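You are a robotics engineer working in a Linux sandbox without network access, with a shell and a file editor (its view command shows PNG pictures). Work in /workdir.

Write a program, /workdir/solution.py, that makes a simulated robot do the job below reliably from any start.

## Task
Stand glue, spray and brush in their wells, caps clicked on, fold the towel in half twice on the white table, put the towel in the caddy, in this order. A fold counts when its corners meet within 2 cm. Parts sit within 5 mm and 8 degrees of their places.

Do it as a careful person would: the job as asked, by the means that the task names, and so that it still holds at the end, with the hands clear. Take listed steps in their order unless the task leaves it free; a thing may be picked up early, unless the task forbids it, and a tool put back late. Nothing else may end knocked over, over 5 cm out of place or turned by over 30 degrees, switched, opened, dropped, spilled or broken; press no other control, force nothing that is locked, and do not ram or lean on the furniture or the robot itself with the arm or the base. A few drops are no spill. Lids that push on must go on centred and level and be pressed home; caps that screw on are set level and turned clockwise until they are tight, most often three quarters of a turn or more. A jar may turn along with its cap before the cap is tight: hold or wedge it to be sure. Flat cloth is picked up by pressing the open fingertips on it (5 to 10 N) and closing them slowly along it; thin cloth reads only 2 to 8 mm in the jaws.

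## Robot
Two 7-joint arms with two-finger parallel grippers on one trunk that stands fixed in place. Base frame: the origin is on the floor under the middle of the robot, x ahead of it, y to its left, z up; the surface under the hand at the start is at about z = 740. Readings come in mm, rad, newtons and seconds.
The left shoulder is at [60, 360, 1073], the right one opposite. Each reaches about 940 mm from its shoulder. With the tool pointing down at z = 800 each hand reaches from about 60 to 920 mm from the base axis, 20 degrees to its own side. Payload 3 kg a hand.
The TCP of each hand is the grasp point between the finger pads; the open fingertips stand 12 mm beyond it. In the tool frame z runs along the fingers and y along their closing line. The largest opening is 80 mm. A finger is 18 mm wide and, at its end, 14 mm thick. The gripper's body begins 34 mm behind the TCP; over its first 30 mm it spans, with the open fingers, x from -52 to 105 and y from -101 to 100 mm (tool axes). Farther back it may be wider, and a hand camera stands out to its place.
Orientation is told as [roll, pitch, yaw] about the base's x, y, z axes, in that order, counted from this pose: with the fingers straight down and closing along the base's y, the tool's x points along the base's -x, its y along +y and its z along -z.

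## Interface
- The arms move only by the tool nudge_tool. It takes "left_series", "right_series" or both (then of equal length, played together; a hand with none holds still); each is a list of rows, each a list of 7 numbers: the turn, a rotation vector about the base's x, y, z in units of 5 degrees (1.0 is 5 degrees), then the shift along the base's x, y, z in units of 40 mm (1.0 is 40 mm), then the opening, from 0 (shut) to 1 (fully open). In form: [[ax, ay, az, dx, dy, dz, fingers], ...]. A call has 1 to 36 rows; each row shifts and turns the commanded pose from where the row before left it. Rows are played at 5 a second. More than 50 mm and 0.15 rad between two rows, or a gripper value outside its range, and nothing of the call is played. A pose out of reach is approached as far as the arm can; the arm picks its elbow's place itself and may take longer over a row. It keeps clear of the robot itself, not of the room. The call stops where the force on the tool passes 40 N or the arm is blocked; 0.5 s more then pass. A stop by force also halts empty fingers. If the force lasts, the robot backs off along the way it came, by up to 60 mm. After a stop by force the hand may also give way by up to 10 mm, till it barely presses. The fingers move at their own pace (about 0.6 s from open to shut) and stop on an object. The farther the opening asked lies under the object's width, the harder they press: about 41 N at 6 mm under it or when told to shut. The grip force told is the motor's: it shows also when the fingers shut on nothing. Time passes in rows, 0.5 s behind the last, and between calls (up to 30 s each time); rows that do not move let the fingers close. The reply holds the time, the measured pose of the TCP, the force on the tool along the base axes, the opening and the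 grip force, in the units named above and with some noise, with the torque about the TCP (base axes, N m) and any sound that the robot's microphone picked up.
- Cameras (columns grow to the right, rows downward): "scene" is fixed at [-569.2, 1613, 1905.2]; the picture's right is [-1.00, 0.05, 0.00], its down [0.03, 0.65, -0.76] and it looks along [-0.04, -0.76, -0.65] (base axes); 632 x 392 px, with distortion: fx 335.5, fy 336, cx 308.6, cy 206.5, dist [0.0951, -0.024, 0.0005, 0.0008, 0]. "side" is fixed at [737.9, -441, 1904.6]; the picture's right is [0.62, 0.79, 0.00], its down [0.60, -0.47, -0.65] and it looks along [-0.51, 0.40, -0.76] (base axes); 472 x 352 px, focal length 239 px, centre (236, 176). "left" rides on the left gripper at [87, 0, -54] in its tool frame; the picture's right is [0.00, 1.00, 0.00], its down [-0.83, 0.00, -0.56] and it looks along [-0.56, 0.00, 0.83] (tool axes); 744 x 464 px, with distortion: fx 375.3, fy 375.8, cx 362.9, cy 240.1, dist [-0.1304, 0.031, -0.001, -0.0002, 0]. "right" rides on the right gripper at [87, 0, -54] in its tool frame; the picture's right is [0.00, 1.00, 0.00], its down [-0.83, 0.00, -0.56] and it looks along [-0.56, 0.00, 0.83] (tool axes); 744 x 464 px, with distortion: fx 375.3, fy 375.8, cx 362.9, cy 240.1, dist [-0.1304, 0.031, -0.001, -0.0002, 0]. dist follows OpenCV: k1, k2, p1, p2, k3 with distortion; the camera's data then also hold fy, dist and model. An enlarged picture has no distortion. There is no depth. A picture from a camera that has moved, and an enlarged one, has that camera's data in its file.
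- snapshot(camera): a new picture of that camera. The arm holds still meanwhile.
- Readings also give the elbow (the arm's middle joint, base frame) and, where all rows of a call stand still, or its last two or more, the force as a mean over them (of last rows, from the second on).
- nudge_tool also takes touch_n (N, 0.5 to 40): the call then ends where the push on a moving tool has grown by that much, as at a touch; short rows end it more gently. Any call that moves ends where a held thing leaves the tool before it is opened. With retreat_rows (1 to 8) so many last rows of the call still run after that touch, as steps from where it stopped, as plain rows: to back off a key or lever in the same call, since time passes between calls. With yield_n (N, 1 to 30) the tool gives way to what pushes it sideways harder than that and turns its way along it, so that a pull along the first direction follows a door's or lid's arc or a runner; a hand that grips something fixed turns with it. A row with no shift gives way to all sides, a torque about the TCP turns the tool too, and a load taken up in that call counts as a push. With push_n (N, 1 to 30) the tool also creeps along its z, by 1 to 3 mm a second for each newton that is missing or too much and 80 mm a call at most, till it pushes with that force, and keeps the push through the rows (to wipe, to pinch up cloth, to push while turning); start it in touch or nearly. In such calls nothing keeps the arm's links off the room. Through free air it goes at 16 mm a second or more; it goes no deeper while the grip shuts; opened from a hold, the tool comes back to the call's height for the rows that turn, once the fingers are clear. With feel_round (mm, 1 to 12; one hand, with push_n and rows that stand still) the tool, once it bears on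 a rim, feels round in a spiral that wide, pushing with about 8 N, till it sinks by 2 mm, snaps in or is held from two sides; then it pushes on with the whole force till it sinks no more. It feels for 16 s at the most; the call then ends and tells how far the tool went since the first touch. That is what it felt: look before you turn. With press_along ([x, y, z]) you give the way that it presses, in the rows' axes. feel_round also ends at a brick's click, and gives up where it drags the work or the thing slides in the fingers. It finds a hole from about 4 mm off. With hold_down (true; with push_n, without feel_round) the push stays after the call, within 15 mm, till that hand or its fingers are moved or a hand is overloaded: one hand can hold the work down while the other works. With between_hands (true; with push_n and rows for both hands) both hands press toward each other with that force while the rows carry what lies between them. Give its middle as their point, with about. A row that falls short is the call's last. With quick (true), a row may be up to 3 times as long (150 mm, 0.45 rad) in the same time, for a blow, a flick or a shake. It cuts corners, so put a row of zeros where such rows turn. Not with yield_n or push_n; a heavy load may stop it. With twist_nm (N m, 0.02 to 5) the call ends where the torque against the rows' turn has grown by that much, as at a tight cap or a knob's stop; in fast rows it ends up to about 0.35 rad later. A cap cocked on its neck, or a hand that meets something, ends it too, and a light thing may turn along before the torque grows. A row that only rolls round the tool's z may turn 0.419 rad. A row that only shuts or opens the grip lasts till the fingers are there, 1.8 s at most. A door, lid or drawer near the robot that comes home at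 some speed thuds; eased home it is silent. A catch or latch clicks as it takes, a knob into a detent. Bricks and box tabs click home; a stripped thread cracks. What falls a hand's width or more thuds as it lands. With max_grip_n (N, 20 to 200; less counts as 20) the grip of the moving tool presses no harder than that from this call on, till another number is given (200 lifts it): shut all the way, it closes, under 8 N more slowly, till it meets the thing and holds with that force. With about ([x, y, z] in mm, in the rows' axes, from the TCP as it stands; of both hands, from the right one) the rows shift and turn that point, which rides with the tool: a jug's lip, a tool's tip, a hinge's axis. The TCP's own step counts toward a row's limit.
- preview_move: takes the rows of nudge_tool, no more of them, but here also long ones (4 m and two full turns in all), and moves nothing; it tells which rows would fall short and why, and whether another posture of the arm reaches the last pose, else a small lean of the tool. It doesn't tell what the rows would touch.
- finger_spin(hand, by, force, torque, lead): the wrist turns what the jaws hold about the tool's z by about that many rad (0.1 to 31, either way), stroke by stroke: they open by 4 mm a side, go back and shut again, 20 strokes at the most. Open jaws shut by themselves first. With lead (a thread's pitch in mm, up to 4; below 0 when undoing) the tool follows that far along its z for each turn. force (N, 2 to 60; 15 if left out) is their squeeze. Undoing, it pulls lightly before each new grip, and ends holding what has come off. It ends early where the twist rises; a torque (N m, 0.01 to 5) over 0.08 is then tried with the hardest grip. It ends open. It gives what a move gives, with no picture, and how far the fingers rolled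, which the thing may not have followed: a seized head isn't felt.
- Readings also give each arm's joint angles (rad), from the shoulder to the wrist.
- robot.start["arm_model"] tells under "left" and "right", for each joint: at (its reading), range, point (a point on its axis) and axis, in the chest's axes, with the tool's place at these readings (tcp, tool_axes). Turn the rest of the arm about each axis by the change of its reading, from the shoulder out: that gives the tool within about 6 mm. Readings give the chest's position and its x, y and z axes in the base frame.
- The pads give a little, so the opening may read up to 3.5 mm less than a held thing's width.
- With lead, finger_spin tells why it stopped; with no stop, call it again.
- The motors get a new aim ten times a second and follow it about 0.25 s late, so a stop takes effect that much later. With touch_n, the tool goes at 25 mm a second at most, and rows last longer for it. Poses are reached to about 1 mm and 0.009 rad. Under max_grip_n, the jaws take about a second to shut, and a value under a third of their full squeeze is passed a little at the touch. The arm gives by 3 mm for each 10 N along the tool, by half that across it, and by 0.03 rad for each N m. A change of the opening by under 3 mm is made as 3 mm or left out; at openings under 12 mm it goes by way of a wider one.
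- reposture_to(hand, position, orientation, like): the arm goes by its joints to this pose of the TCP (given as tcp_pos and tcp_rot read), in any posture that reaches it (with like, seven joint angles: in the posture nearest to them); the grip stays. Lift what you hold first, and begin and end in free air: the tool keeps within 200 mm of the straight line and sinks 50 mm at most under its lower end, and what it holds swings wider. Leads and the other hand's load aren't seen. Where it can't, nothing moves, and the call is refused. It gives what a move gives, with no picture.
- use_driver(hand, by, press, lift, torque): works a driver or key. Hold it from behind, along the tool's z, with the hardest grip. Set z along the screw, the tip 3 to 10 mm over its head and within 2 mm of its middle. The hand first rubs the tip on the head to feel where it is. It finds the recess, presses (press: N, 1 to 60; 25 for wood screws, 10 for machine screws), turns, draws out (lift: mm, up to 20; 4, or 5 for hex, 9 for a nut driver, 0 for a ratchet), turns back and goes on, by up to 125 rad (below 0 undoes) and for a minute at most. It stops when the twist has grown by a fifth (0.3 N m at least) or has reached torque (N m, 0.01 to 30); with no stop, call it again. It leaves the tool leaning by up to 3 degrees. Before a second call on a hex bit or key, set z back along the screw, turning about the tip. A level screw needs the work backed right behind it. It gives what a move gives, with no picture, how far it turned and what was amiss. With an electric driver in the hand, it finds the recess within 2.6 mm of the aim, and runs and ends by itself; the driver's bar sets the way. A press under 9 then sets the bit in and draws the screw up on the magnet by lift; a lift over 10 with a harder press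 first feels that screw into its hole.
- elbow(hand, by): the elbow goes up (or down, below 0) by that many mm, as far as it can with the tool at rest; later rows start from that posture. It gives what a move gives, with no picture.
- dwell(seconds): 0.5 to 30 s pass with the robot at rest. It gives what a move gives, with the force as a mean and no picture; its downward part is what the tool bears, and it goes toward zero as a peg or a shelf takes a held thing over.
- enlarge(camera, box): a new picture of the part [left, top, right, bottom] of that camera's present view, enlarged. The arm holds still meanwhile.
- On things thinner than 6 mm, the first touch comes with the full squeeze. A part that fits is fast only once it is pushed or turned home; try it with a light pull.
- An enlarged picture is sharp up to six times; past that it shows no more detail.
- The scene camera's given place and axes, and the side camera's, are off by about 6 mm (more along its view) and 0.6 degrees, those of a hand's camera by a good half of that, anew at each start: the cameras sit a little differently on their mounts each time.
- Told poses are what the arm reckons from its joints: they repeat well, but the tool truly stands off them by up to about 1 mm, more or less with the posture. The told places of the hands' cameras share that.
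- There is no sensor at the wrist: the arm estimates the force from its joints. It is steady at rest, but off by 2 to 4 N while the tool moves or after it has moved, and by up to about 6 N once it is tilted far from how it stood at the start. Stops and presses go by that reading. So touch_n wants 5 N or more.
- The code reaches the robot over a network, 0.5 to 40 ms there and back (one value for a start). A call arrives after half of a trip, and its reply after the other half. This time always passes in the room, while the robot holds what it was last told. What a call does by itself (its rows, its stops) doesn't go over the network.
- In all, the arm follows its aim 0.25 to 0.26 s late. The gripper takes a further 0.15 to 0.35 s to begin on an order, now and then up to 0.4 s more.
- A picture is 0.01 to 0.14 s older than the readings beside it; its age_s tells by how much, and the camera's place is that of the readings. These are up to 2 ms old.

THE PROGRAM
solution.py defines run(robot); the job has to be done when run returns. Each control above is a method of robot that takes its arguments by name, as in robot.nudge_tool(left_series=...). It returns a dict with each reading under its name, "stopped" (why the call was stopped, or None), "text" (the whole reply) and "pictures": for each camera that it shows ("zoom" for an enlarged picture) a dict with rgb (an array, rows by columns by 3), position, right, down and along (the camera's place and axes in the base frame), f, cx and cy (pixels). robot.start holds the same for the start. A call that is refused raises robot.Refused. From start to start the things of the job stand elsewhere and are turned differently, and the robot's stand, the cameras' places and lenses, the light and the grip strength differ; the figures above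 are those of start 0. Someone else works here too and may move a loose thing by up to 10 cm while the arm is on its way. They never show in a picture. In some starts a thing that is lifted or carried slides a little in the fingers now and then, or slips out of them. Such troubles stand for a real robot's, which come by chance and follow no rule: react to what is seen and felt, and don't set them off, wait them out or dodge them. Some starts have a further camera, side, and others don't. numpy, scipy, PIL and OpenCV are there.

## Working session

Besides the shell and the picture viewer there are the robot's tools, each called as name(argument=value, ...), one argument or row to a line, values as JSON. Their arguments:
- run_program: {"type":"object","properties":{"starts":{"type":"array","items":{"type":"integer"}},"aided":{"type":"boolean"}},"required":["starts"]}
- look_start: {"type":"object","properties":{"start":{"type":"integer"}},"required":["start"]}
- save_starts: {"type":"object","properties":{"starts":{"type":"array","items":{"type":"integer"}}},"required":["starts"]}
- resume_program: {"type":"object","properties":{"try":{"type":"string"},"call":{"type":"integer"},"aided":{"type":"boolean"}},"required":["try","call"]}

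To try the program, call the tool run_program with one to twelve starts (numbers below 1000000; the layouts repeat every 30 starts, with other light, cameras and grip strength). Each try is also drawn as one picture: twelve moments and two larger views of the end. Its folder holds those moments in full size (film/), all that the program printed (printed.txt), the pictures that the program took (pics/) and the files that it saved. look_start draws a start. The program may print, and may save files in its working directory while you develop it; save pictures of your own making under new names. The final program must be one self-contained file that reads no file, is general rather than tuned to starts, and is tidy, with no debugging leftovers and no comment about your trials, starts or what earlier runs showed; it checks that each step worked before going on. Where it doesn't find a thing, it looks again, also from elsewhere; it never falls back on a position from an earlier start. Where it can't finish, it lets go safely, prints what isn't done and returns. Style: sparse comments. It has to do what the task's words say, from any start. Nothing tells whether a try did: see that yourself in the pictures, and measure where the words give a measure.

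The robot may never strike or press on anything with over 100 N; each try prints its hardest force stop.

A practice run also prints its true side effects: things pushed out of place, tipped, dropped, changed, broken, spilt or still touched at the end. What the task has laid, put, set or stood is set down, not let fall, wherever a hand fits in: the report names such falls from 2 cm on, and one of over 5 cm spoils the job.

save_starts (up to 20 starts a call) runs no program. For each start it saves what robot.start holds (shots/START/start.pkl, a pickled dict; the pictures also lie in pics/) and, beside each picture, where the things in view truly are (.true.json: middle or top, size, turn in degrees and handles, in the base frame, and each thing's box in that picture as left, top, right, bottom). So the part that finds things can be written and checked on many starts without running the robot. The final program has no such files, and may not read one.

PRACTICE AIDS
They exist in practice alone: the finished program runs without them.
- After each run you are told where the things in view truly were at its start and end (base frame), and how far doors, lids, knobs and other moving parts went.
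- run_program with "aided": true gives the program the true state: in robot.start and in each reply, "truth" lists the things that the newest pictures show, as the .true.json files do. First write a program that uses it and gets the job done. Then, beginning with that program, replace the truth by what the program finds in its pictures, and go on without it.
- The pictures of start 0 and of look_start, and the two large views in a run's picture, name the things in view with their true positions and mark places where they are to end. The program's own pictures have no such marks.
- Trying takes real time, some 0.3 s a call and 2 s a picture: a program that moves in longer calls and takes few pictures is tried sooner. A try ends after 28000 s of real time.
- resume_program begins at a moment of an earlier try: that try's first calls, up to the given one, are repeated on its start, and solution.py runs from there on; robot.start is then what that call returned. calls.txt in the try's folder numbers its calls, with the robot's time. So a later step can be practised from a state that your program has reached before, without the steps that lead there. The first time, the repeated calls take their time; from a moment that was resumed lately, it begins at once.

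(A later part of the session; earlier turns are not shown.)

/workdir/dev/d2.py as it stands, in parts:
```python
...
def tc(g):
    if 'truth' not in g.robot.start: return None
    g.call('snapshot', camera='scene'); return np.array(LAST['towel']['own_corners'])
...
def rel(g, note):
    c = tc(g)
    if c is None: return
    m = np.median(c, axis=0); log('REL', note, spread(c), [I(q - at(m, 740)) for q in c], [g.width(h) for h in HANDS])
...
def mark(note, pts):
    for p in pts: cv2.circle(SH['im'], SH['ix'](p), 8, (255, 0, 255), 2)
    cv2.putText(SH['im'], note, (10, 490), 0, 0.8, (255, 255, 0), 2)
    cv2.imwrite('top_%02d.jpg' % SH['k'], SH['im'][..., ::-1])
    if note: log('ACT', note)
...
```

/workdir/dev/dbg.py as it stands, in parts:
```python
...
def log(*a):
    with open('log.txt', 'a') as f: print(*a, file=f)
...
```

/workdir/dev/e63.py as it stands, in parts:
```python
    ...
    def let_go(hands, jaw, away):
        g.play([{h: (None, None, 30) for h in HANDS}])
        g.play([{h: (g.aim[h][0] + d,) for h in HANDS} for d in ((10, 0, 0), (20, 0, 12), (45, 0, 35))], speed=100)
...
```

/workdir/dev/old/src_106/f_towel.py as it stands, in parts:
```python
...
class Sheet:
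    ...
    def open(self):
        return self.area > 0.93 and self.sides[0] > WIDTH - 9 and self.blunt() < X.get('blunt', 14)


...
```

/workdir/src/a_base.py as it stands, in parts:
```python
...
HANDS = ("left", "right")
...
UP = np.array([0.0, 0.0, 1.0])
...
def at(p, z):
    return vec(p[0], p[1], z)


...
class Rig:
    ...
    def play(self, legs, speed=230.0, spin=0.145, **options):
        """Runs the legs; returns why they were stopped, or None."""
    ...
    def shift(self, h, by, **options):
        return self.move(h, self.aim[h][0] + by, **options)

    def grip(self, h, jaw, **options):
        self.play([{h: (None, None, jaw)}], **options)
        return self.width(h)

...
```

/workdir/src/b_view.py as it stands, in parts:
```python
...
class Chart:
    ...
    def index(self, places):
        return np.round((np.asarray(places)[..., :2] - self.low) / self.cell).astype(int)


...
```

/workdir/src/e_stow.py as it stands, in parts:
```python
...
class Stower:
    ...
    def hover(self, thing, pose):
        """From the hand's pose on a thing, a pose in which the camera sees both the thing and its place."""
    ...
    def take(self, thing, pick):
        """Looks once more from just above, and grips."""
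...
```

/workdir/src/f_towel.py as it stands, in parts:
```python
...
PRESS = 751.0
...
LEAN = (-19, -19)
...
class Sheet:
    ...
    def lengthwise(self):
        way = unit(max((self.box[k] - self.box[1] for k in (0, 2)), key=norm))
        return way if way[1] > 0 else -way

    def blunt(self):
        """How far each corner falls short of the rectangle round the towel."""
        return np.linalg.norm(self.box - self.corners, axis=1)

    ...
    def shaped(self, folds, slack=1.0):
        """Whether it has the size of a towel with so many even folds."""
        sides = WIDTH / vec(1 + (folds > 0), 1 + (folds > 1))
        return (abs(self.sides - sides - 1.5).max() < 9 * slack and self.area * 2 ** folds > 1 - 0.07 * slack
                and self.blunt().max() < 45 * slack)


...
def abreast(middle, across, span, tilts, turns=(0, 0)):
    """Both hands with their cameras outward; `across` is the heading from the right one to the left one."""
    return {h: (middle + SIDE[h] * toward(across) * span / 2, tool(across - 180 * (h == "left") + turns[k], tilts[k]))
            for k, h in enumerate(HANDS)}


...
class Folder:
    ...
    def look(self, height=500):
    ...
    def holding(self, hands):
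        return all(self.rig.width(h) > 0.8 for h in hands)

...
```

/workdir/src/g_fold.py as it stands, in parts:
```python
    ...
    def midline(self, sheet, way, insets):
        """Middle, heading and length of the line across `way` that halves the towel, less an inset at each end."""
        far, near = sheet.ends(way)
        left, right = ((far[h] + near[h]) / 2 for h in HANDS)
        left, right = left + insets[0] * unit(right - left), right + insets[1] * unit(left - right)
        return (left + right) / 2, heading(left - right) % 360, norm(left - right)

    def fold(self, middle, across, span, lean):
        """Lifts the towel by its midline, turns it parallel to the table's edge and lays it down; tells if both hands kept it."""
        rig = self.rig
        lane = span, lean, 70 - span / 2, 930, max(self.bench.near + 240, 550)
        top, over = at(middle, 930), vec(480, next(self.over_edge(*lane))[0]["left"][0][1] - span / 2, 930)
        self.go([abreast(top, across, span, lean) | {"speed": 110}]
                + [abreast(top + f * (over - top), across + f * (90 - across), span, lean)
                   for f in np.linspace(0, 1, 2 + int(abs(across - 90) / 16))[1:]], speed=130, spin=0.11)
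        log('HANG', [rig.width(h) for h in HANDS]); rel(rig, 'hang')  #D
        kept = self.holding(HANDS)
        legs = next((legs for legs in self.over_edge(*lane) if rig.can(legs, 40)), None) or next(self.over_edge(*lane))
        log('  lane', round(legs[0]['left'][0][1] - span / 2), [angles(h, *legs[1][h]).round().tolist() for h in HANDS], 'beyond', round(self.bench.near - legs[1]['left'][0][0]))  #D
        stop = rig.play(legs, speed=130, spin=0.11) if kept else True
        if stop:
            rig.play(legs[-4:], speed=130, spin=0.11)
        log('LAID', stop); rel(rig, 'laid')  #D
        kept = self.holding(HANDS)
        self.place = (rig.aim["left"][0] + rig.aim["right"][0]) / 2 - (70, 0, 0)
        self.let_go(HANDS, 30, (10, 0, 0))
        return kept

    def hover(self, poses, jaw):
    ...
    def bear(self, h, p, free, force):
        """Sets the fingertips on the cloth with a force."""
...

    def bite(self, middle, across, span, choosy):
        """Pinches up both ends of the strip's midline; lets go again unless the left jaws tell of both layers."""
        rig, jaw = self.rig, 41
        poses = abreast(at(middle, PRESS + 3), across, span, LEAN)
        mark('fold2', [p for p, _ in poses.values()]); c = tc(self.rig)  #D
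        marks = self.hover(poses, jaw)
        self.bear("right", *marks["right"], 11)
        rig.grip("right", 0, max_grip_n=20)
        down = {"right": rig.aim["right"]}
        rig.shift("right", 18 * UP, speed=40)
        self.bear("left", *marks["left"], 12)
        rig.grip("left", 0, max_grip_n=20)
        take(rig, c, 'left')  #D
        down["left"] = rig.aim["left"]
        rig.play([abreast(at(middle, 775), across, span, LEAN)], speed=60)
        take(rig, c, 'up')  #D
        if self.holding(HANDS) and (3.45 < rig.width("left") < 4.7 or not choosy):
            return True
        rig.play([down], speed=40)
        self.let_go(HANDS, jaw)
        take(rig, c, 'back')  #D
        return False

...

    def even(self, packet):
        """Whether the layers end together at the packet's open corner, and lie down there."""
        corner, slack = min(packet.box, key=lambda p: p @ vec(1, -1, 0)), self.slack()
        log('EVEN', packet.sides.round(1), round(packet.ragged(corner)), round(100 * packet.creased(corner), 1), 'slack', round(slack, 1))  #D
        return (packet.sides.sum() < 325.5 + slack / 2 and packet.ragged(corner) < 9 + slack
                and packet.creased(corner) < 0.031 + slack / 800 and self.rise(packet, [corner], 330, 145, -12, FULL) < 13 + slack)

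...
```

```bash
cd /workdir; cat dev/dbg.py; cat dev/d2.py; cat dev/xp.py; cat dev/full.py dev/cap.py dev/mk.sh; cat src/h_carry.py src/i_run.py
```

```text
import time as _time, pickle as _pickle
def log(*a):
    with open('log.txt', 'a') as f: print(*a, file=f)
_call = Rig.call
_N = [0]
LAST = {}
def _dbg_call(self, name, **args):
    t = _time.time()
    L = _call(self, name, **args)
    _N[0] += 1
    if L.get('truth'):
        LAST.update({t_['name'] + ('T' if 'top' in t_ else ''): t_ for t_ in L['truth']})
    s = '#%d %s w%.1f' % (_N[0], name, _time.time() - t)
    if 'time' in L:
        s += ' t%.1f' % L['time']
        for h in HANDS:
            if h + '_series' in args or args.get('hand') == h or name == 'dwell':
                s += ' | %s %s r%s F%s w%.1f g%.0f' % (h[0].upper(), L[h + '_tcp_pos'], np.round(np.degrees(L[h + '_tcp_rot'])).astype(int).tolist(), L[h + '_wrist_force'], L[h + '_gripper_width'], L[h + '_grip_force'])
                if abs(L[h + '_joint angles'][2]) > 0.9: s += ' J%s E%d' % (np.round(L[h + '_joint angles'][:3], 1).tolist(), L[h + '_elbow'][1])
        known = ('stops so far', 'time', 'left_', 'right_', 'chest', 'left joints allow', 'right joints allow')
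        extra = [l for l in L['text'].split('\n') if not l.startswith(known)]
        if 'out of reach' in L['text']: s += ' elbows %s %s joints %s %s' % (L['left_elbow'], L['right_elbow'], L['left_joint angles'], L['right_joint angles'])
        if extra: s += ' !! ' + ' / '.join(extra)
    elif name == 'preview_move':
        s += ' ' + L['text']
    else:
        s += ' ' + str(args)
    log(s)
    return L
Rig.call = _dbg_call
def corners(rig, cam='scene', fresh=True):
    if fresh: rig.call('snapshot', camera=cam)
    t = LAST.get('towel')
    if t is None: return None
    log('   own', [[int(v) for v in c] for c in t['own_corners']], 'open', t.get('lies_open'), 'top', t.get('top_z'), {k: v for k, v in t.items() if k not in ('own_corners', 'lies_open', 'top_z', 'name', 'corners', 'centre')})
    return np.array(t['own_corners'])
TN = {'glue': 'glue stick', 'spray': 'bed spray', 'brush': 'nozzle brush'}
def tr(g, name, fresh=True):
    if 'truth' not in g.robot.start: return
    if fresh: g.call('snapshot', camera='side' if 'side' in g.robot.start['pictures'] else 'scene')
    t = LAST.get(TN.get(name, name)); c = LAST.get('caddyT')
    if t and c: log('   TRUE', name, t['centre'], 'tilt', t.get('tilt'), 'yaw', t.get('yaw'), '| caddy', c['top'], c['yaw'])
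def show(v, things, caddy, tag):
    k = 2; im = cv2.resize(v.rgb, None, fx=k, fy=k, interpolation=cv2.INTER_CUBIC)
    for t in things:
        if t is None: continue
        pts, _ = t.contour(v)
        for p in v.project(t.place(pts)): cv2.circle(im, (int((p[0] + .5) * k), int((p[1] + .5) * k)), 1, (255, 255, 0), -1)
    if caddy:
        for p in v.project(caddy.points(v)): cv2.circle(im, (int((p[0] + .5) * k), int((p[1] + .5) * k)), 1, (0, 255, 0), -1)
    cv2.imwrite('dbg_%03d_%s.jpg' % (_N[0], tag), im[..., ::-1])
def cmp(g, thing, well=False):
    if 'truth' not in g.robot.start: return
    g.call('snapshot', camera='scene'); t = LAST.get(TN.get(thing.name, thing.name))
    if t: log('   ERR', thing.name, (thing.place((0, 0, (thing.height + thing.parts[0][1][:, 2].min()) / 2)) - t['centre']).round(1), 'lean', round(thing.lean(), 1), 'true', t.get('tilt'), t.get('up', ''))
I = lambda v: np.round(v).astype(int).tolist()
def tc(g):
    if 'truth' not in g.robot.start: return None
    g.call('snapshot', camera='scene'); return np.array(LAST['towel']['own_corners'])
def spread(c):
    d = c[:, None] - c; return 'spread %.0f / %.0f' % (np.linalg.norm(d[..., :2], axis=2).max(), np.linalg.norm(d, axis=2).max())
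def rel(g, note):
    c = tc(g)
    if c is None: return
    m = np.median(c, axis=0); log('REL', note, spread(c), [I(q - at(m, 740)) for q in c], [g.width(h) for h in HANDS])
def pairlog(g, c0, across):
    if c0 is None: return
    c = tc(g); o = np.argsort(-c0 @ toward(across)); w = toward(across - 90)
    log('STRIP top-bottom', [I(c[min(p, key=lambda k: c0[k] @ w)] - c[max(p, key=lambda k: c0[k] @ w)]) for p in (o[:2], o[2:])])
def take(g, c0, note):
    if c0 is None: return log('TAKE', [g.width(h) for h in HANDS])
    c = tc(g); m = c0[:, 1].mean(); o = sorted(range(4), key=lambda k: (c0[k, 1] > m, -c0[k, 2]))
    log('TAKE', note, [I([c[k, 0] - c0[k, 0], (c[k, 1] - c0[k, 1]) * np.sign(m - c0[k, 1]), c[k, 2] - 740]) for k in o], [g.width(h) for h in HANDS], [round(g.force(h)[2]) for h in HANDS])
def zoomat(g, p, note, cam='scene', r=45):
    v = View(g.call('snapshot', camera=cam)['pictures'][cam]); u = v.project(p)
    z = g.call('enlarge', camera=cam, box=[int(u[0] - r), int(u[1] - .62 * r), int(u[0] + r), int(u[1] + .62 * r)])['pictures']['zoom']['rgb']; cv2.imwrite('pic_%03d_%s_zoom.png' % (_N[0], note), z[..., ::-1])
def resumed(robot):
    g = Rig(robot); g.read = g.call('dwell', seconds=0.5); g.call('snapshot', camera='scene'); robot.start['truth'] = []
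    for h in HANDS: g.sync(h); g.jaw[h] = g.width(h) if g.width(h) > 12 else 0
    b = true_bench(g); t = LAST['white tableT']['top']; b.near, b.far, b.right = t[0] - 398, t[0] + 180, t[1] - 338
    b.loose = {}; b.done = set(ORDER)
    return g, b
SH = {'k': 0}
def draw_sheet(rig, view, sheet):
    ch = Chart(sheet.middle[:2] - 250, sheet.middle[:2] + 250, 1.0)
    im = view.sample(view.rgb, ch.points(742)).copy()
    def ix(p): i = ch.index(p); return int(i[1]), int(i[0])
    for t in sheet.tips:
        p = t.p; cv2.circle(im, ix(p), 3, (0, 255, 0), 2); cv2.putText(im, '%d' % (100 * t.chance), (ix(p)[0] - 35, ix(p)[1] + 15), 0, 0.6, (0, 120, 0), 2)
        for r in t.runs:
            if norm(r) > 120: cv2.line(im, ix(p), ix(p + r), (0, 255, 255), 1)
    c = corners(rig, fresh=False)
    for k, q in enumerate(c if c is not None else ()):
        cv2.circle(im, ix(q), 4, (0, 0, 255), 2); cv2.putText(im, '%d:%d' % (k, q[2] - 740), (ix(q)[0] + 5, ix(q)[1]), 0, 0.6, (0, 0, 255), 2)
    cv2.putText(im, '%.2f %dx%d' % (sheet.area, *sheet.sides), (270, 490), 0, 0.8, (255, 255, 0), 2)
    SH.update(im=im, ix=ix, k=SH['k'] + 1); mark('', [])
    log('SHEET', SH['k'], 'area %.2f' % (sheet.area), np.round(sheet.sides), sheet.middle[:2].round(), np.linalg.norm(sheet.box - sheet.corners, axis=1).round())
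def mark(note, pts):
    for p in pts: cv2.circle(SH['im'], SH['ix'](p), 8, (255, 0, 255), 2)
    cv2.putText(SH['im'], note, (10, 490), 0, 0.8, (255, 255, 0), 2)
    cv2.imwrite('top_%02d.jpg' % SH['k'], SH['im'][..., ::-1])
    if note: log('ACT', note)
def true_bench(g):
    b = Bench(g)
    for t in g.robot.start['truth']: LAST[t['name'] + ('T' if 'top' in t else '')] = t
    if 'caddyT' not in LAST or 'white tableT' not in LAST: g.call('snapshot', camera='scene')
    c = LAST['caddyT']; b.caddy = Caddy((*c['top'][:2], c['yaw']))
    for n in ('glue', 'spray'):
        t = LAST.get(TN[n])
        if t: b.loose[n] = Thing(n, at(t['centre'], 744))
    b.done = {'glue', 'spray', 'brush', 'glue cap', 'spray cap'}; b.loose = {k + '_': v for k, v in b.loose.items()}
    return b
X = {}
def niplog(rig, poses, before): log('NIP', {h[0]: float(v) for h, v in before.items()}, [(rig.width(h), rig.read[h + '_grip_force']) for h in poses])
import fcntl
def variant(options):
    with open('/workdir/dev/counter', 'r+') as f:
        fcntl.flock(f, fcntl.LOCK_EX); k = int(f.read()); f.seek(0); f.write(str(k + 1))
    log('VAR', k, options[k % len(options)]); return options[k % len(options)]
def strip(robot, limit=260):
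    g, b = resumed(robot); f = Folder(b)
    b.loose = true_bench(g).loose; b.done = set()
    g.travel("left", vec(430, 280, 1000), tool(-90), FULL, height=930)
    look = f.look
    def limited(*a):
        if g.read['time'] > limit and not X.get('strip'): raise Failed('late')
        return look(*a)
    f.look = limited
    s = f.spread(f.look()); log('FLAT at call', _N[0], g.read['time'])
    f.first_fold(s); X['strip'] = 1
    s = f.look(420); log('FOLDED 1 at call', _N[0], s.sides.round())
    return g, f, s
def peek(g, note, h='left'):
    cv2.imwrite('pic_%03d_%s.jpg' % (_N[0], note), g.call('snapshot', camera=h)['pictures'][h]['rgb'][..., ::-1])
def run(robot):
    try: main(robot)
    except Exception:
        import traceback; log('CRASH', traceback.format_exc()[-400:].replace('\n', ' | '))

_job = run
def run(robot):
    try: _job(robot)
    except Exception:
        import traceback; log('CRASH', traceback.format_exc()[-600:].replace('\n', ' | '))
PATIENCE = 4.0
#!/bin/bash
cd /workdir; cat src/*.py dev/dbg.py $(for n in "$@"; do echo dev/$n.py; done) > solution.py; python3 dev/lint.py solution.py


# ---------------------------------------------------------------- bringing the folded towel into the tray

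NIP = 89.0
# Ways in from the caddy's -x side, each with a cost: x, y of the packet's middle and the heading of its closed corner.
HOME = (-7, -19, 45)
ENTRIES = [
    (0, [(-208, -218, 45), HOME]),
    (100, [(-250, -55, 0), (-105, -55, 5), (-45, -45, 28), HOME]),
    (300, [(-45, -250, 90), (-45, -115, 85), (-33, -55, 62), HOME]),
    (200, [(-215, 45, -60), (-165, -15, -38), (-95, -45, -5), (-40, -38, 25), HOME]),
]


def steps(track):
    """A track of (x, y, heading) in steps of at most 25 mm and 8 degrees."""
    parts = [np.linspace(a, b, 2 + int(max(norm((b - a)[:2]) / 25, abs(b[2] - a[2]) / 8)))[1:] for a, b in zip(track, track[1:])]
    return np.vstack([track[:1], *parts])


def square(state, half=81.0):
    return np.array([at(state, TABLE) + half * 2 ** 0.5 * toward(state[2] + a) for a in range(0, 360, 90)])


def eased(h, p, axes):
    """The pose, leaning toward or away from the shoulder just as far as the reach asks."""
    across = np.cross(at(p - shoulder(h), 0), UP)
    poses = ((p, turn(across, lean) @ axes) for lean in sorted(range(-24, 31, 2), key=abs))
    return next((pose for pose in poses if 230 < stretch(h, *pose) < 660), (p, axes))


class Carrier:
    """Moves the twice-folded towel without hanging it up, which would part its corners."""

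    def __init__(self, folder):
        self.folder, self.bench, self.rig = folder, folder.bench, folder.rig
        self.state = vec(*folder.place[:2], -45)

    def look(self):
        """Finds the packet anew, keeping track of its closed corner."""
        for height in (330, 430, 560):
            p = at(self.state, TABLE + height)
            h = "left" if p[1] > -20 else "right"
            self.folder.make_way(h)
            yaws = heading(p - shoulder(h)) - SIDE[h] * vec(0, 45, 90, 135)
            yaw = min(yaws, key=lambda yaw: abs(stretch(h, p - tool(yaw, 25) @ LENS, tool(yaw, 25)) - 480))
            view = self.bench.overlook(h, p, height, yaw)
            sheet = find_sheet(view, self.bench.far + 60, min(self.bench.caddy.level(p), FLOOR) + 5)
            if sheet:
                middle = sheet.box.mean(0)
                self.state = vec(*middle[:2], self.state[2] + wrap(heading(sheet.box[0] - sheet.box[1]) + 45 - self.state[2], 90))
                if sheet.whole:
                    draw_sheet(self.rig, view, sheet); log('STATE', self.state.round(), 'local', self.bench.caddy.local(middle)[:2].round(), round(wrap(self.state[2] - self.bench.caddy.pose[2]))); rel(self.rig, 'look')  #D
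                    return sheet
        raise Failed("the folded towel was not found")

    def free(self, h, pose, opening, wrist):
        skin = hand_points(opening)
        body = pose[0] + skin[skin[:, 2] < -12] @ pose[1].T
        return within_reach(h, *pose, wrist) and stretch(h, *pose) < 672 and self.bench.headroom(body, self.bench.things(), 6) > 2

    def prefix(self, h, poses, opening, wrist=155):
        """How many of the poses the hand can go through."""
        yaws = [angles(h, *pose)[0] for pose in poses]
        return next((k for k, pose in enumerate(poses)
                     if abs(yaws[k] - yaws[max(k - 1, 0)]) > 90 or not self.free(h, pose, opening, wrist)), len(poses))

    # ------------------------------------------------------------ sliding under two fingertips

    def way_to(self, goal):
        """A track on the table that keeps the packet off the caddy."""
        caddy, start = self.bench.caddy, self.state
        goal = vec(*goal[:2], start[2] + wrap(goal[2] - start[2]))
        track = np.linspace(start, goal, 12)
        for state in track[1:-1]:
            away = unit(at(state, 0) - caddy.place((0, 30, 0)))[:2]
            while caddy.level(np.vstack([np.linspace(a, b, 6) for a, b in zip(square(state), np.roll(square(state), 1, 0))]), 14).max() > TABLE:
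                state[:2] += 4 * away
        return steps(track)

    def slide(self, track):
        """Slides the packet as far along the track as one hold allows."""
        rig, z = self.rig, min(self.bench.caddy.level(at(track[0], 0)), FLOOR) + 18
        options = []
        for h, yaw, tilt in itertools.product(HANDS, range(0, 360, 30), (0, 15, 28)):
            poses = [(at(state, z - 0.02 * tilt), tool(yaw + state[2] - track[0, 2], tilt)) for state in track]
            count = self.prefix(h, poses, FULL)
            if count > 1:
                strain = max(abs(stretch(h, *pose) - 470) / 200 + abs(angles(h, *pose)[0] - easy_yaw(h, pose[0])) / 150 for pose in poses[:count])
                options.append((3 * count / len(track) + 2 * (count == len(track)) - tilt / 30 - strain / 3, h, poses[:count]))
        for _, h, poses in sorted(options, key=lambda option: -option[0])[:12]:
            self.folder.make_way(h)
            if rig.can(self.folder.approach({h: poses[0]}) + [{h: pose} for pose in poses[::2] + poses[-1:]]):
                log('SLIDE', h, len(poses), len(track), angles(h, *poses[0]).round(), angles(h, *poses[-1]).round())  #D
                mark = self.folder.hover({h: poses[0]}, FULL)[h]
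                self.folder.bear(h, *mark, 8)
                offset = rig.aim[h][0] - poses[0][0]
                rig.play([{h: (p + offset, axes)} for p, axes in poses[1:]], speed=130)
                rig.move(h, at(rig.aim[h][0], 890), speed=150)
                self.state = track[len(poses) - 1].copy()
                return
        raise Failed("the folded towel is out of reach")

    # ------------------------------------------------------------ drawing it over the rim

    def draw_poses(self, track, yaw, tilt, lean):
        """The left hand on the packet's closed corner: nipping, along the track, and setting down clear of the wells."""
        def hold(state, z, tilt):
            return at(state, z) + NIP * toward(state[2]), tool(state[2] + yaw, tilt)

        p, axes = hold(track[0], 16, tilt)
        along = [eased("left", *hold(state, 800, lean * np.clip(1.8 - norm((state - track[-1])[:2]) / 90, 0, 1))) for state in track[1:]]
        return [(p + self.bench.caddy.level(p) * UP, axes), *along, eased("left", *hold(track[-1], FLOOR + 18 - lean / 12, lean))]

    def entries(self):
        """The ways into the tray that the hand can follow, the best first."""
        bench, caddy, found = self.bench, self.bench.caddy, []
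        for (cost, way), mirror in itertools.product(ENTRIES, (1, -1)):
            track = steps(np.array([(*caddy.place((mirror * x, y, 0))[:2], caddy.pose[2] + 90 + mirror * (a - 90)) for x, y, a in way]))
            approach = self.way_to(track[0])
            corners = np.vstack([square(state)[:, 0] for state in np.vstack([approach, track])])
            beyond = np.maximum([bench.near - corners.min(), 3 * (corners.max() - bench.far - 15), track[0, 1] - caddy.pose[1] - 40], 0).sum()
            length = np.linalg.norm(np.diff(approach[:, :2], axis=0), axis=1).sum()
            for tilt, askew, lean in itertools.product((0, 12, -12, 24), (0, 12, -12), (-12, 0)):
                grip = (90 * mirror + askew, tilt, lean)
                poses = self.draw_poses(track, *grip)
                if self.prefix("left", poses, 52, 163) == len(poses):
                    found.append((length + 8 * beyond + 10 * abs(tilt) + 5 * abs(askew) + cost, track, grip))
                    break
        log('ENTRIES', [(round(f[0]), caddy.local(at(f[1][0], 0))[:2].round().tolist(), *f[2:]) for f in sorted(found, key=lambda entry: entry[0])[:4]])  #D
        return [entry[1:] for entry in sorted(found, key=lambda entry: entry[0])]

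    def draw_in(self, track, grip):
        rig, folder, h = self.rig, self.folder, "left"
        start = self.state + (0, 0, track[0, 2] - self.state[2] - wrap(track[0, 2] - self.state[2]))
        track = track + np.clip(np.linspace(1, -1, len(track)), 0, 1)[:, None] * (start - track[0])
        first, *poses, (end, axes) = self.draw_poses(track, *grip)
        folder.make_way(h)
        folder.bear(h, *folder.hover({h: first}, 52)[h], 11)
        rig.grip(h, 0, max_grip_n=40)
        rig.move(h, at(first[0], 795) + 8 * toward(start[2]), speed=80, max_grip_n=200)
        rel(rig, 'nipped')  #D
        if not folder.holding([h]):
            return folder.let_go([h])
        stop = rig.play([{h: pose} for pose in poses], speed=125)
        rel(rig, 'dragged')  #D
        if stop or not folder.holding([h]):
            log('NOTE drag', stop)  #D
            self.state = track[np.linalg.norm([p - rig.pos(h) for p, _ in poses], axis=1).argmin()].copy()
            return folder.let_go([h])
        slope = abs(axes[2, 1])
        rig.move(h, end + max(10, 20 * slope) * UP, axes, speed=50)
        if slope < 0.1:
            folder.bear(h, end, rig.force(h)[2], 7)
        rig.grip(h, 48)
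        rig.move(h, at(end, 890), speed=120)
        self.state = track[-1].copy()

    def run(self):
        self.folder.make_way("left")
        self.bench.measure_caddy("left")
        caddy, sheet = self.bench.caddy, self.look()
        for track, grip in self.entries()[:1]:
            for _ in range(10):
                off = np.linalg.norm(track[:, :2] - self.state[:2], axis=1)
                if (caddy.level(sheet.border) > TABLE).mean() > 0.12:
                    self.draw_in(track[min(off.argmin(), len(track) - 2):], grip)
                elif off[0] < 15 and abs(wrap(self.state[2] - track[0, 2])) < 12:
                    log('STAGED at call', _N[0])  #D
                    self.draw_in(track, grip)
                else:
                    self.slide(self.way_to(track[0]))
                sheet = self.look()
                if abs(caddy.local(at(self.state, 0))[:2]).max() < 28:
                    return sheet
        raise Failed("the towel could not be brought into the tray")


# ---------------------------------------------------------------- the job

def run(robot):
    rig = Rig(robot)
    bench = Bench(rig)
    due = ["standing glue, spray and brush in their wells, caps on", "folding the towel twice", "putting the towel in the caddy"]
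    try:
        rig.stand_by("left")
        rig.look("left")
        bench.measure_table()
        Stower(bench).run()
        log('STOWED at call', _N[0], rig.read['time'])  #D
        due.pop(0)
        folder = Folder(bench)
        folder.run()
        due.pop(0)
        packet = Carrier(folder).run()
        log('IN TRAY', packet.sides.round(), round(packet.area, 3), packet.blunt().round(), rig.read['time'])  #D
        if not packet.shaped(2, 1.5):
            raise Failed("its folds have shifted")
        due.pop(0)
    except (Failed, robot.Refused) as trouble:
        log('FAILED', trouble)  #D
        print(f"Not done: {'; '.join(due)} ({trouble}).")
    try:
        rig.set_down()
        for h in HANDS:
            rig.park(h)
    except (Failed, robot.Refused) as trouble:
        print(f"The hands are not clear: {trouble}.")
```

```bash
cd /workdir; for d in runs/121_*/; do echo "== $d"; grep -hE "VAR|STRIP|TAKE|REL hang|REL PACKET|EVEN|FOLDED 2|RISE" $d/log.txt | tail -13 | cut -c1-220; done
```

```text
== runs/121_start40/
RISE [np.float64(3.4), np.float64(-0.2)] [[382, -16], [378, -331]]
REL hang spread 320 / 320 [[11, -158, 37], [1, -156, 34], [-7, 160, 32], [-1, 156, 31]] [2.4, 2.4]
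STRIP top-bottom [[3, 3, 0], [0, 2, 2]]
TAKE shut [[8, 18, 3], [8, 16, 1], [2, 25, 3], [2, 25, 2]] [4.1, 3.8] [10, 0]
TAKE up [[6, 28, 3], [7, 27, 1], [7, 26, 3], [7, 26, 2]] [3.8, 3.8] [0, 0]
TAKE open [[7, 32, 3], [7, 30, 1], [7, 29, 3], [7, 29, 3]] [27.8, 3.8] [2, 1]
TAKE again [[5, 36, 3], [5, 35, 1], [6, 32, 3], [6, 32, 3]] [4.6, 3.8] [2, 1]
TAKE up2 [[2, 46, 3], [2, 45, 1], [-2, 46, 3], [-1, 47, 3]] [4.6, 3.8] [-1, 1]
REL hang spread 34 / 34 [[-3, 0, 40], [-16, -4, 45], [17, 2, 47], [3, 0, 42]] [4.3, 3.8]
REL PACKET spread 13 / 13 [[-6, -2, 2], [0, 0, 6], [6, 2, 1], [0, 0, 1]] [29.7, 30.0]
EVEN [159.8 162.6] 0 1.6 slack 0.6
RISE [np.float64(4.8)] [[428, 50]]
FOLDED 2 True True
== runs/121_start49/
VAR 10 b
RISE [np.float64(-2.1), np.float64(1.3)] [[427, 20], [382, -292]]
REL hang spread 316 / 316 [[2, 159, 34], [0, -153, 38], [-10, -157, 37], [0, 153, 36]] [2.2, 2.2]
STRIP top-bottom [[0, -4, 2], [2, -2, 1]]
TAKE shut [[5, 17, 2], [4, 17, 1], [2, 24, 3], [2, 23, 1]] [2.9, 4.2] [13, -1]
TAKE up [[1, 28, 2], [1, 27, 1], [2, 29, 3], [2, 28, 1]] [3.2, 4.2] [1, 0]
TAKE open [[2, 30, 3], [2, 29, 1], [3, 31, 3], [3, 31, 1]] [28.2, 4.2] [1, 0]
TAKE again [[0, 37, 3], [0, 35, 1], [2, 38, 3], [2, 37, 1]] [3.5, 4.2] [1, 0]
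TAKE up2 [[-6, 50, 3], [-5, 48, 1], [-2, 48, 3], [-2, 47, 1]] [3.5, 4.2] [0, 0]
REL hang spread 18 / 19 [[0, 0, 39], [0, 4, 39], [-10, 0, 46], [6, -10, 50]] [3.5, 3.8]
REL PACKET spread 15 / 15 [[-4, 0, 2], [-6, 0, 3], [4, 6, 2], [7, -8, 1]] [29.4, 30.1]
EVEN [161.  162.1] 13 1.5 slack 0.7
FOLDED 2 True False
== runs/121_start52/
RISE [np.float64(-4.2), np.float64(6.2)] [[378, 0], [405, -312]]
REL hang spread 316 / 316 [[4, 158, 35], [8, -150, 43], [-12, -158, 34], [-4, 150, 40]] [2.3, 2.3]
STRIP top-bottom [[3, -7, 2], [-1, -4, 12]]
TAKE shut [[9, 17, 13], [9, 17, 1], [1, 23, 3], [0, 24, 1]] [3.1, 3.9] [12, -1]
TAKE up [[6, 21, 13], [6, 21, 1], [2, 19, 3], [1, 20, 1]] [3.1, 3.9] [0, -2]
TAKE open [[6, 21, 13], [6, 21, 1], [2, 19, 3], [1, 20, 1]] [44.2, 3.9] [1, -1]
TAKE again [[-3, 37, 12], [-2, 34, 1], [-4, 42, 4], [-4, 32, 1]] [3.9, 3.9] [2, -1]
TAKE up2 [[-6, 42, 12], [-5, 38, 1], [-8, 49, 4], [-7, 36, 1]] [3.6, 3.9] [-1, 0]
REL hang spread 25 / 29 [[2, 6, 44], [-2, 0, 50], [-20, -2, 50], [4, 0, 64]] [3.6, 3.9]
REL PACKET spread 17 / 19 [[-3, 2, 4], [-2, -4, 4], [2, 2, 16], [13, -2, 1]] [29.6, 29.9]
EVEN [161.2 163.1] 0 1.8 slack 0.6
RISE [np.float64(16.1)] [[432, 70]]
FOLDED 2 True False
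== runs/121_start57/
RISE [np.float64(8.8), np.float64(11.1)] [[380, -436], [384, -117]]
REL hang spread 319 / 319 [[0, 159, 35], [0, 155, 33], [12, -160, 35], [-6, -155, 38]] [2.4, 2.4]
STRIP top-bottom [[4, 3, 0], [4, 6, 14]]
TAKE shut [[7, 18, 15], [7, 17, 1], [5, 24, 3], [6, 23, 2]] [4.4, 4.1] [11, 0]
TAKE up [[5, 22, 15], [6, 21, 1], [8, 21, 3], [9, 20, 2]] [4.4, 4.1] [-1, -1]
TAKE open [[6, 22, 15], [6, 21, 1], [9, 21, 3], [9, 20, 3]] [34.3, 4.1] [1, -1]
TAKE again [[1, 34, 15], [0, 34, 1], [4, 32, 3], [5, 31, 3]] [4.4, 4.1] [1, -1]
TAKE up2 [[-2, 42, 15], [-2, 42, 1], [0, 40, 2], [1, 39, 2]] [4.4, 4.1] [-1, -1]
REL hang spread 32 / 33 [[6, 0, 51], [4, -6, 44], [-4, 1, 44], [-26, 0, 55]] [4.4, 4.1]
REL PACKET spread 12 / 20 [[6, 4, 1], [-3, 0, 1], [-5, 0, 2], [3, -4, 19]] [30.3, 30.3]
EVEN [162.  163.1] 0 2.5 slack 1.0
RISE [np.float64(16.4)] [[432, -63]]
FOLDED 2 True False
== runs/121_start59/
RISE [np.float64(3.4), np.float64(-1.6)] [[393, -124], [375, -441]]
REL hang spread 321 / 321 [[-12, -160, 36], [-4, -155, 35], [8, 160, 34], [4, 155, 36]] [2.2, 2.5]
STRIP top-bottom [[1, -5, 1], [3, -4, 1]]
TAKE shut [[6, 14, 2], [6, 13, 1], [5, 26, 5], [6, 25, 5]] [4.0, 4.0] [10, 0]
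TAKE up [[3, 19, 2], [3, 18, 1], [5, 27, 5], [6, 26, 4]] [4.0, 4.0] [-5, 0]
TAKE open [[3, 19, 2], [3, 18, 1], [5, 27, 5], [6, 26, 5]] [33.8, 4.0] [1, 0]
TAKE again [[-5, 34, 2], [-3, 32, 1], [2, 34, 5], [4, 33, 5]] [4.0, 4.0] [0, 0]
TAKE up2 [[-8, 41, 2], [-6, 39, 1], [-2, 41, 4], [0, 40, 4]] [4.0, 4.0] [-3, -1]
REL hang spread 16 / 17 [[-5, 0, 49], [-4, 0, 47], [4, 4, 46], [11, -2, 53]] [4.0, 4.0]
REL PACKET spread 11 / 13 [[0, 2, 7], [0, 0, 6], [0, 0, 1], [9, -6, 1]] [29.9, 29.9]
EVEN [161.3 161.4] 0 1.5 slack 0.8
RISE [np.float64(7.3)] [[431, -82]]
FOLDED 2 True True
== runs/121_start60/
VAR 11 c
RISE [np.float64(1.8), np.float64(-0.8)] [[384, -59], [392, -375]]
REL hang spread 316 / 316 [[-4, -161, 36], [-2, 150, 33], [2, 155, 33], [10, -150, 38]] [2.3, 2.3]
STRIP top-bottom [[0, -3, 2], [1, -4, 2]]
TAKE shut [[4, 18, 3], [5, 17, 1], [5, 31, 3], [5, 29, 1]] [3.6, 4.0] [11, -1]
TAKE up [[1, 22, 3], [2, 20, 1], [5, 30, 3], [5, 27, 1]] [3.6, 4.0] [0, 0]
TAKE open [[1, 22, 3], [2, 20, 1], [5, 29, 3], [5, 26, 1]] [43.7, 4.0] [0, -2]
TAKE again [[-7, 38, 4], [-5, 35, 1], [-2, 47, 3], [-1, 38, 1]] [3.9, 4.0] [2, -2]
TAKE up2 [[-10, 43, 4], [-8, 39, 1], [-4, 49, 3], [-3, 39, 1]] [3.9, 4.0] [-1, -1]
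REL hang spread 22 / 27 [[-16, 0, 50], [6, 0, 66], [4, 2, 49], [-4, -2, 47]] [3.8, 4.0]
REL PACKET spread 22 / 23 [[1, 2, 25], [16, 1, 12], [-1, -1, 17], [-6, -2, 16]] [29.8, 30.0]
EVEN [161.9 166.3] 12 1.7 slack 0.8
FOLDED 2 True False
== runs/121_start61/
VAR 2 c
RISE [np.float64(-7.9), np.float64(-0.7)] [[386, -429], [365, -114]]
REL hang spread 316 / 316 [[2, 155, 35], [0, -154, 36], [-6, -161, 34], [0, 154, 33]] [2.4, 2.4]
STRIP top-bottom [[-2, -3, 2], [0, -4, 3]]
TAKE shut [[8, 13, 6], [8, 13, 4], [8, 25, 3], [8, 24, 1]] [2.8, 4.2] [10, -1]
TAKE up [[6, 18, 7], [7, 17, 4], [12, 17, 3], [12, 17, 1]] [2.4, 4.2] [-1, -2]
TAKE open [[7, 16, 6], [7, 15, 4], [12, 17, 3], [12, 17, 1]] [44.1, 4.2] [1, -2]
TAKE again [[-11, 46, 6], [-6, 44, 3], [6, 31, 3], [10, 21, 1]] [3.8, 4.2] [4, -2]
TAKE up2 [[-11, 43, 7], [-6, 42, 4], [5, 34, 3], [9, 24, 1]] [3.8, 4.2] [-1, -2]
REL hang spread 23 / 24 [[8, 0, 37], [-8, -16, 46], [-8, 1, 52], [9, 0, 53]] [3.5, 3.8]
REL PACKET spread 17 / 17 [[-8, 0, 1], [0, -5, 7], [0, 7, 6], [9, 0, 1]] [29.7, 30.4]
EVEN [161.7 164.6] 13 1.9 slack 0.6
FOLDED 2 True False
== runs/121_start64/
VAR 3 a
RISE [np.float64(1.4), np.float64(8.0)] [[385, -466], [399, -151]]
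== runs/121_start67/
RISE [np.float64(-1.9), np.float64(2.4)] [[383, -363], [383, -46]]
REL hang spread 317 / 317 [[-2, 156, 35], [6, 157, 38], [2, -156, 38], [-12, -159, 34]] [2.3, 2.3]
STRIP top-bottom [[0, -1, 2], [0, -2, 2]]
TAKE shut [[6, 19, 3], [6, 19, 1], [4, 22, 3], [4, 22, 1]] [4.3, 4.3] [11, 1]
TAKE up [[4, 33, 3], [4, 31, 1], [7, 25, 3], [7, 26, 1]] [4.3, 4.3] [-2, 0]
TAKE open [[4, 34, 3], [5, 32, 1], [7, 26, 3], [7, 27, 1]] [28.1, 4.3] [0, 0]
TAKE again [[3, 38, 3], [3, 36, 1], [5, 32, 3], [5, 32, 1]] [4.3, 4.3] [0, 0]
TAKE up2 [[0, 50, 3], [0, 49, 1], [-3, 48, 3], [-2, 49, 1]] [4.3, 4.3] [-2, 1]
REL hang spread 22 / 22 [[8, 0, 47], [1, -4, 42], [-1, 1, 46], [-14, 0, 51]] [4.3, 4.3]
REL PACKET spread 11 / 11 [[7, 5, 1], [-2, 0, 1], [-1, -2, 3], [1, 0, 6]] [30.4, 30.4]
EVEN [161.5 163.5] 0 1.9 slack 0.7
RISE [np.float64(4.0)] [[436, 22]]
FOLDED 2 True True
== runs/121_start69/
RISE [np.float64(3.3), np.float64(2.3)] [[385, -278], [383, 38]]
REL hang spread 319 / 319 [[-6, 160, 34], [0, -156, 37], [2, -160, 37], [0, 156, 33]] [2.6, 2.6]
STRIP top-bottom [[3, 1, 1], [-1, 3, 2]]
TAKE shut [[10, 19, 2], [9, 19, 1], [2, 23, 2], [3, 24, 1]] [4.6, 4.1] [13, -1]
TAKE up [[9, 20, 2], [8, 20, 1], [4, 19, 2], [4, 20, 1]] [4.3, 4.1] [0, 0]
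TAKE open [[9, 20, 3], [8, 20, 1], [4, 19, 2], [4, 20, 1]] [44.4, 4.1] [1, 0]
TAKE again [[1, 35, 2], [1, 36, 1], [-3, 32, 3], [-2, 32, 1]] [5.2, 4.1] [1, 0]
TAKE up2 [[-2, 40, 2], [-2, 40, 1], [-5, 36, 3], [-4, 36, 1]] [5.2, 4.1] [1, 0]
REL hang spread 14 / 15 [[7, 4, 52], [-6, -2, 49], [-2, 0, 44], [2, 0, 46]] [5.2, 4.1]
REL PACKET spread 9 / 10 [[4, 0, 1], [0, 0, 6], [-6, -2, 5], [0, 2, 2]] [30.2, 29.9]
EVEN [160.4 162.5] 8 1.7 slack 0.7
RISE [np.float64(8.1)] [[425, 74]]
FOLDED 2 True True
== runs/121_start72/
VAR 1 b
RISE [np.float64(-0.1), np.float64(-4.2)] [[389, -72], [381, -389]]
REL hang spread 309 / 309 [[3, -156, 37], [3, 148, 40], [-18, 152, 33], [-3, -148, 37]] [2.3, 2.3]
STRIP top-bottom [[0, -1, 1], [3, 1, 2]]
TAKE shut [[6, 16, 3], [7, 17, 2], [3, 25, 2], [5, 25, 1]] [4.2, 4.2] [10, -2]
TAKE up [[6, 26, 4], [7, 26, 2], [6, 31, 2], [7, 31, 1]] [4.2, 4.2] [-1, 0]
TAKE open [[6, 28, 4], [7, 28, 2], [6, 32, 2], [7, 32, 1]] [28.1, 4.2] [0, 0]
TAKE again [[5, 32, 4], [6, 33, 2], [2, 43, 2], [3, 42, 1]] [4.8, 4.2] [0, 0]
TAKE up2 [[0, 44, 3], [1, 45, 1], [-6, 57, 2], [-4, 57, 1]] [4.8, 4.2] [-1, -1]
REL hang spread 22 / 23 [[0, 2, 45], [6, -2, 44], [0, 6, 55], [-2, -16, 50]] [4.6, 4.2]
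REL PACKET spread 15 / 16 [[0, 0, 6], [0, 0, 3], [10, 6, 2], [-1, -4, 7]] [29.4, 29.4]
EVEN [160.6 161.5] 12 2.4 slack 0.7
FOLDED 2 True False
== runs/121_start74/
RISE [np.float64(2.7), np.float64(-2.4)] [[391, -42], [382, -359]]
REL hang spread 318 / 318 [[4, -162, 37], [-1, -154, 42], [-12, 156, 32], [1, 154, 34]] [2.7, 2.3]
STRIP top-bottom [[0, 1, 2], [6, 2, 3]]
TAKE shut [[7, 17, 4], [8, 16, 1], [3, 25, 6], [4, 25, 4]] [4.2, 4.0] [10, -4]
TAKE up [[6, 20, 4], [7, 20, 1], [6, 22, 6], [7, 22, 4]] [4.2, 4.0] [-1, -5]
TAKE open [[6, 20, 4], [7, 20, 1], [7, 22, 6], [7, 22, 4]] [34.1, 4.0] [0, -6]
TAKE again [[0, 33, 4], [1, 34, 1], [2, 33, 6], [2, 33, 4]] [4.7, 4.0] [0, -6]
TAKE up2 [[-3, 40, 3], [-2, 41, 1], [-3, 42, 5], [-2, 42, 3]] [4.7, 4.0] [-1, -1]
REL hang spread 18 / 18 [[-1, -1, 45], [-5, -8, 49], [11, 1, 47], [1, 2, 45]] [4.5, 4.0]
REL PACKET spread 10 / 12 [[-2, -2, 4], [0, -6, 7], [5, 4, 1], [0, 2, 2]] [29.9, 30.2]
EVEN [161.5 162.1] 0 2.2 slack 0.6
RISE [np.float64(5.3)] [[425, -30]]
FOLDED 2 True True
```

```bash
cd /workdir; cp -r src dev/old/src_121; cat dev/ed.py; cat > /tmp/p.py <<'EOF'
exec(open('/workdir/dev/ed.py').read())
s = open(G).read()
a = s.index('    def bite(self'); b = s.index('    def even(self')
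s = s[:a] + '''    def bite(self, middle, across, span):
        """Pinches up both ends of the strip's midline; the left jaws then grip the ridge anew, which takes both layers."""
        def line(z):
            return abreast(at(middle, z), across, span, LEAN)

        rig = self.rig
        mark('fold2', [p for p, _ in line(0).values()]); c = tc(self.rig)  #D
        marks = self.hover(line(PRESS + 3), 41)
        self.bear("right", *marks["right"], 11)
        rig.grip("right", 0, max_grip_n=20)
        rig.shift("right", 18 * UP, speed=40)
        self.bear("left", *marks["left"], 12)
        rig.grip("left", 0, max_grip_n=20)
        rig.play([line(790)], speed=60)
        take(rig, c, 'up')  #D
        if self.holding(["right"]):
            rig.grip("left", 30)
            rig.play([{"left": line(768)["left"]}], speed=60)
            rig.grip("left", 0, max_grip_n=20)
            rig.play([line(795)], speed=60)
            take(rig, c, 'again')  #D
        if self.holding(HANDS):
            return True
        rig.play([line(PRESS + 7)], speed=40)
        self.let_go(HANDS, 41)
        return False

    def second_fold(self, sheet):
        for _ in range(3):
            middle, across, span = self.midline(sheet, sheet.lengthwise(), (38, 12))
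            if self.bite(middle, across, span):
                kept = self.fold(middle, across, span, LEAN)
                rel(self.rig, 'PACKET')  #D
                return kept
            sheet = self.look(420)
            log('AGAIN', sheet.shaped(1), sheet.sides.round(), sheet.blunt().round())  #D
            if not sheet.shaped(1):
                break
        return False

''' + s[b:]
s = s.replace('''        self.let_go(HANDS, 30, (10, 0, 0))
        return kept
''', '''        rig.play([{h: (None, None, 30) for h in HANDS}])
        rig.play([{h: (rig.aim[h][0] + away,) for h in HANDS} for away in ((10, 0, 0), (20, 0, 12), (45, 0, 35))], speed=100)
        return kept
''')
open(G, 'w').write(s)
EOF
python3 /tmp/p.py; ls runs | grep -E "start(77|64|58|62)$"; nproc; cat dev/fl.sh
```

```text
def sub(f,a,b,n=1):
    s=open(f).read(); assert a in s,(f,a); open(f,'w').write(s.replace(a,b,n))
def between(f,a,z,b):
    s=open(f).read(); i=s.index(a); j=s.index(z,i) if z else len(s); open(f,'w').write(s[:i]+b+s[j:])
A,B,C,D,E,F,G,H,I=['/workdir/src/%s.py'%n for n in 'a_base b_view c_things d_bench e_stow f_towel g_fold h_carry i_run'.split()]
115_start58
115_start62
115_start64
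116_start58
117_start58
117_start62
117_start64
118_start77
119_start58
119_start62
119_start64
120_start62
120_start64
121_start64
2
#!/bin/bash
cd /workdir; r=$1; shift
for s in "$@"; do echo == $s; grep -E "^(VAR|DRAPE|TAUT|SHEET|RISE|FLAT|STRIP|FOLDED|TAKE up|AGAIN|REL PACK|REL dragged|IN TRAY|EVEN|NOTE|CRASH|FAILED|ACT|   own)" runs/${r}_start$s/log.txt | grep -v straightened | sed 's/np.float64//g' | awk '/^   own/{match($0,/\[\[.*\]\]/); o=substr($0,RSTART,RLENGTH); gsub(/\[-?[0-9]+, -?[0-9]+, /,"",o); gsub(/[][,]/,"",o); n=split(o,z," "); o="z"; for(i=1;i<=n;i++) o=o" "z[i]-740; next} /^ACT/{a=a" "$2; next} /^TAUT/{t=$3; next} /^DRAPE/{d=$2; next} /^SHEET/{sub(/SHEET /,""); sub(/area /,""); gsub(/\. /," "); gsub(/\.\]/,"]"); gsub(/  +/," "); print a,t,d,"|",$0,o; t="";d="";a=""; next} /^RISE/{sub(/\] \[\[.*/,"]")} /^FOLDED/{print $1,$2,$6,$7; next} /^TAKE/{sub(/\[\[.*\]\]/,"")} {print}' | cut -c1-120; done
```

```bash
cd /workdir; for d in runs/11[4-9]_start*/ runs/12*_start*/; do n=$(grep -c "^ACT" $d/log.txt); f=$(grep -m1 "FLAT at" $d/log.txt); s=$(grep -m1 "STOWED" $d/log.txt); echo "$d acts=$n | $s | $f"; done | head -80
```

```text
runs/114_start47/ acts=0 |  | 
runs/115_start54/ acts=88 | STOWED at call 177 182.2 | FLAT at call 292 418.8
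runs/115_start55/ acts=8 | STOWED at call 194 199.6 | FLAT at call 261 342.3
runs/115_start56/ acts=10 | STOWED at call 181 190.1 | FLAT at call 252 326.7
runs/115_start57/ acts=4 | STOWED at call 178 181.4 | FLAT at call 224 271.6
runs/115_start58/ acts=21 | STOWED at call 177 178.4 | FLAT at call 223 276.4
runs/115_start59/ acts=4 | STOWED at call 178 184.3 | FLAT at call 229 282.6
runs/115_start60/ acts=5 | STOWED at call 177 178.0 | FLAT at call 247 307.0
runs/115_start61/ acts=13 | STOWED at call 176 182.6 | FLAT at call 241 307.9
runs/115_start62/ acts=43 | STOWED at call 179 189.5 | FLAT at call 395 616.1
runs/115_start63/ acts=7 | STOWED at call 234 241.4 | FLAT at call 325 430.4
runs/115_start64/ acts=14 | STOWED at call 186 201.1 | FLAT at call 291 413.1
runs/115_start65/ acts=23 | STOWED at call 205 203.8 | FLAT at call 253 297.3
runs/116_start40/ acts=3 |  | FLAT at call 48 83.8
runs/116_start50/ acts=7 |  | FLAT at call 98 185.0
runs/116_start51/ acts=6 |  | FLAT at call 115 213.6
runs/116_start52/ acts=3 |  | FLAT at call 48 93.8
runs/116_start57/ acts=3 |  | FLAT at call 48 90.5
runs/116_start58/ acts=3 |  | FLAT at call 48 92.2
runs/116_start59/ acts=5 |  | FLAT at call 93 181.9
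runs/116_start65/ acts=5 |  | FLAT at call 84 149.3
runs/117_start46/ acts=1 |  | 
runs/117_start49/ acts=4 |  | FLAT at call 49 93.6
runs/117_start51/ acts=1 |  | 
runs/117_start54/ acts=10 |  | FLAT at call 121 236.0
runs/117_start55/ acts=1 |  | 
runs/117_start56/ acts=8 |  | FLAT at call 111 219.0
runs/117_start57/ acts=2 |  | 
runs/117_start58/ acts=1 |  | 
runs/117_start59/ acts=1 |  | 
runs/117_start62/ acts=5 |  | FLAT at call 76 150.3
runs/117_start64/ acts=6 |  | FLAT at call 80 158.0
runs/117_start65/ acts=1 |  | 
runs/118_start66/ acts=31 | STOWED at call 201 202.9 | FLAT at call 353 521.2
runs/118_start67/ acts=9 | STOWED at call 185 196.8 | FLAT at call 344 515.0
runs/118_start68/ acts=34 | STOWED at call 220 221.7 | FLAT at call 404 603.1
runs/118_start69/ acts=34 | STOWED at call 223 245.4 | FLAT at call 322 431.6
runs/118_start70/ acts=32 | STOWED at call 177 181.2 | FLAT at call 270 364.8
runs/118_start71/ acts=5 | STOWED at call 177 184.7 | FLAT at call 244 319.5
runs/118_start72/ acts=5 | STOWED at call 179 190.0 | FLAT at call 247 321.2
runs/118_start73/ acts=0 |  | 
runs/118_start74/ acts=7 | STOWED at call 180 190.5 | FLAT at call 280 388.0
runs/118_start75/ acts=31 | STOWED at call 176 178.5 | FLAT at call 245 328.9
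runs/118_start76/ acts=0 |  | 
runs/118_start77/ acts=35 | STOWED at call 179 186.5 | FLAT at call 481 814.4
runs/119_start40/ acts=5 |  | 
runs/119_start49/ acts=5 |  | 
runs/119_start52/ acts=3 |  | 
runs/119_start57/ acts=5 |  | 
runs/119_start58/ acts=7 |  | 
runs/119_start59/ acts=4 |  | 
runs/119_start60/ acts=4 |  | 
runs/119_start61/ acts=6 |  | 
runs/119_start62/ acts=3 |  | 
runs/119_start64/ acts=3 |  | 
runs/119_start69/ acts=8 |  | 
runs/119_start75/ acts=7 |  | 
runs/120_start40/ acts=3 |  | 
runs/120_start49/ acts=5 |  | 
runs/120_start52/ acts=5 |  | 
runs/120_start57/ acts=3 |  | 
runs/120_start59/ acts=3 |  | 
runs/120_start60/ acts=3 |  | 
runs/120_start61/ acts=6 |  | 
runs/120_start62/ acts=7 |  | 
runs/120_start64/ acts=5 |  | 
runs/120_start67/ acts=4 |  | 
runs/120_start72/ acts=4 |  | 
runs/120_start74/ acts=3 |  | 
runs/121_start40/ acts=3 |  | 
runs/121_start49/ acts=4 |  | 
runs/121_start52/ acts=3 |  | 
runs/121_start57/ acts=6 |  | 
runs/121_start59/ acts=4 |  | 
runs/121_start60/ acts=5 |  | 
runs/121_start61/ acts=3 |  | 
runs/121_start64/ acts=8 |  | 
runs/121_start67/ acts=4 |  | 
runs/121_start69/ acts=4 |  | 
runs/121_start72/ acts=4 |  | 
```

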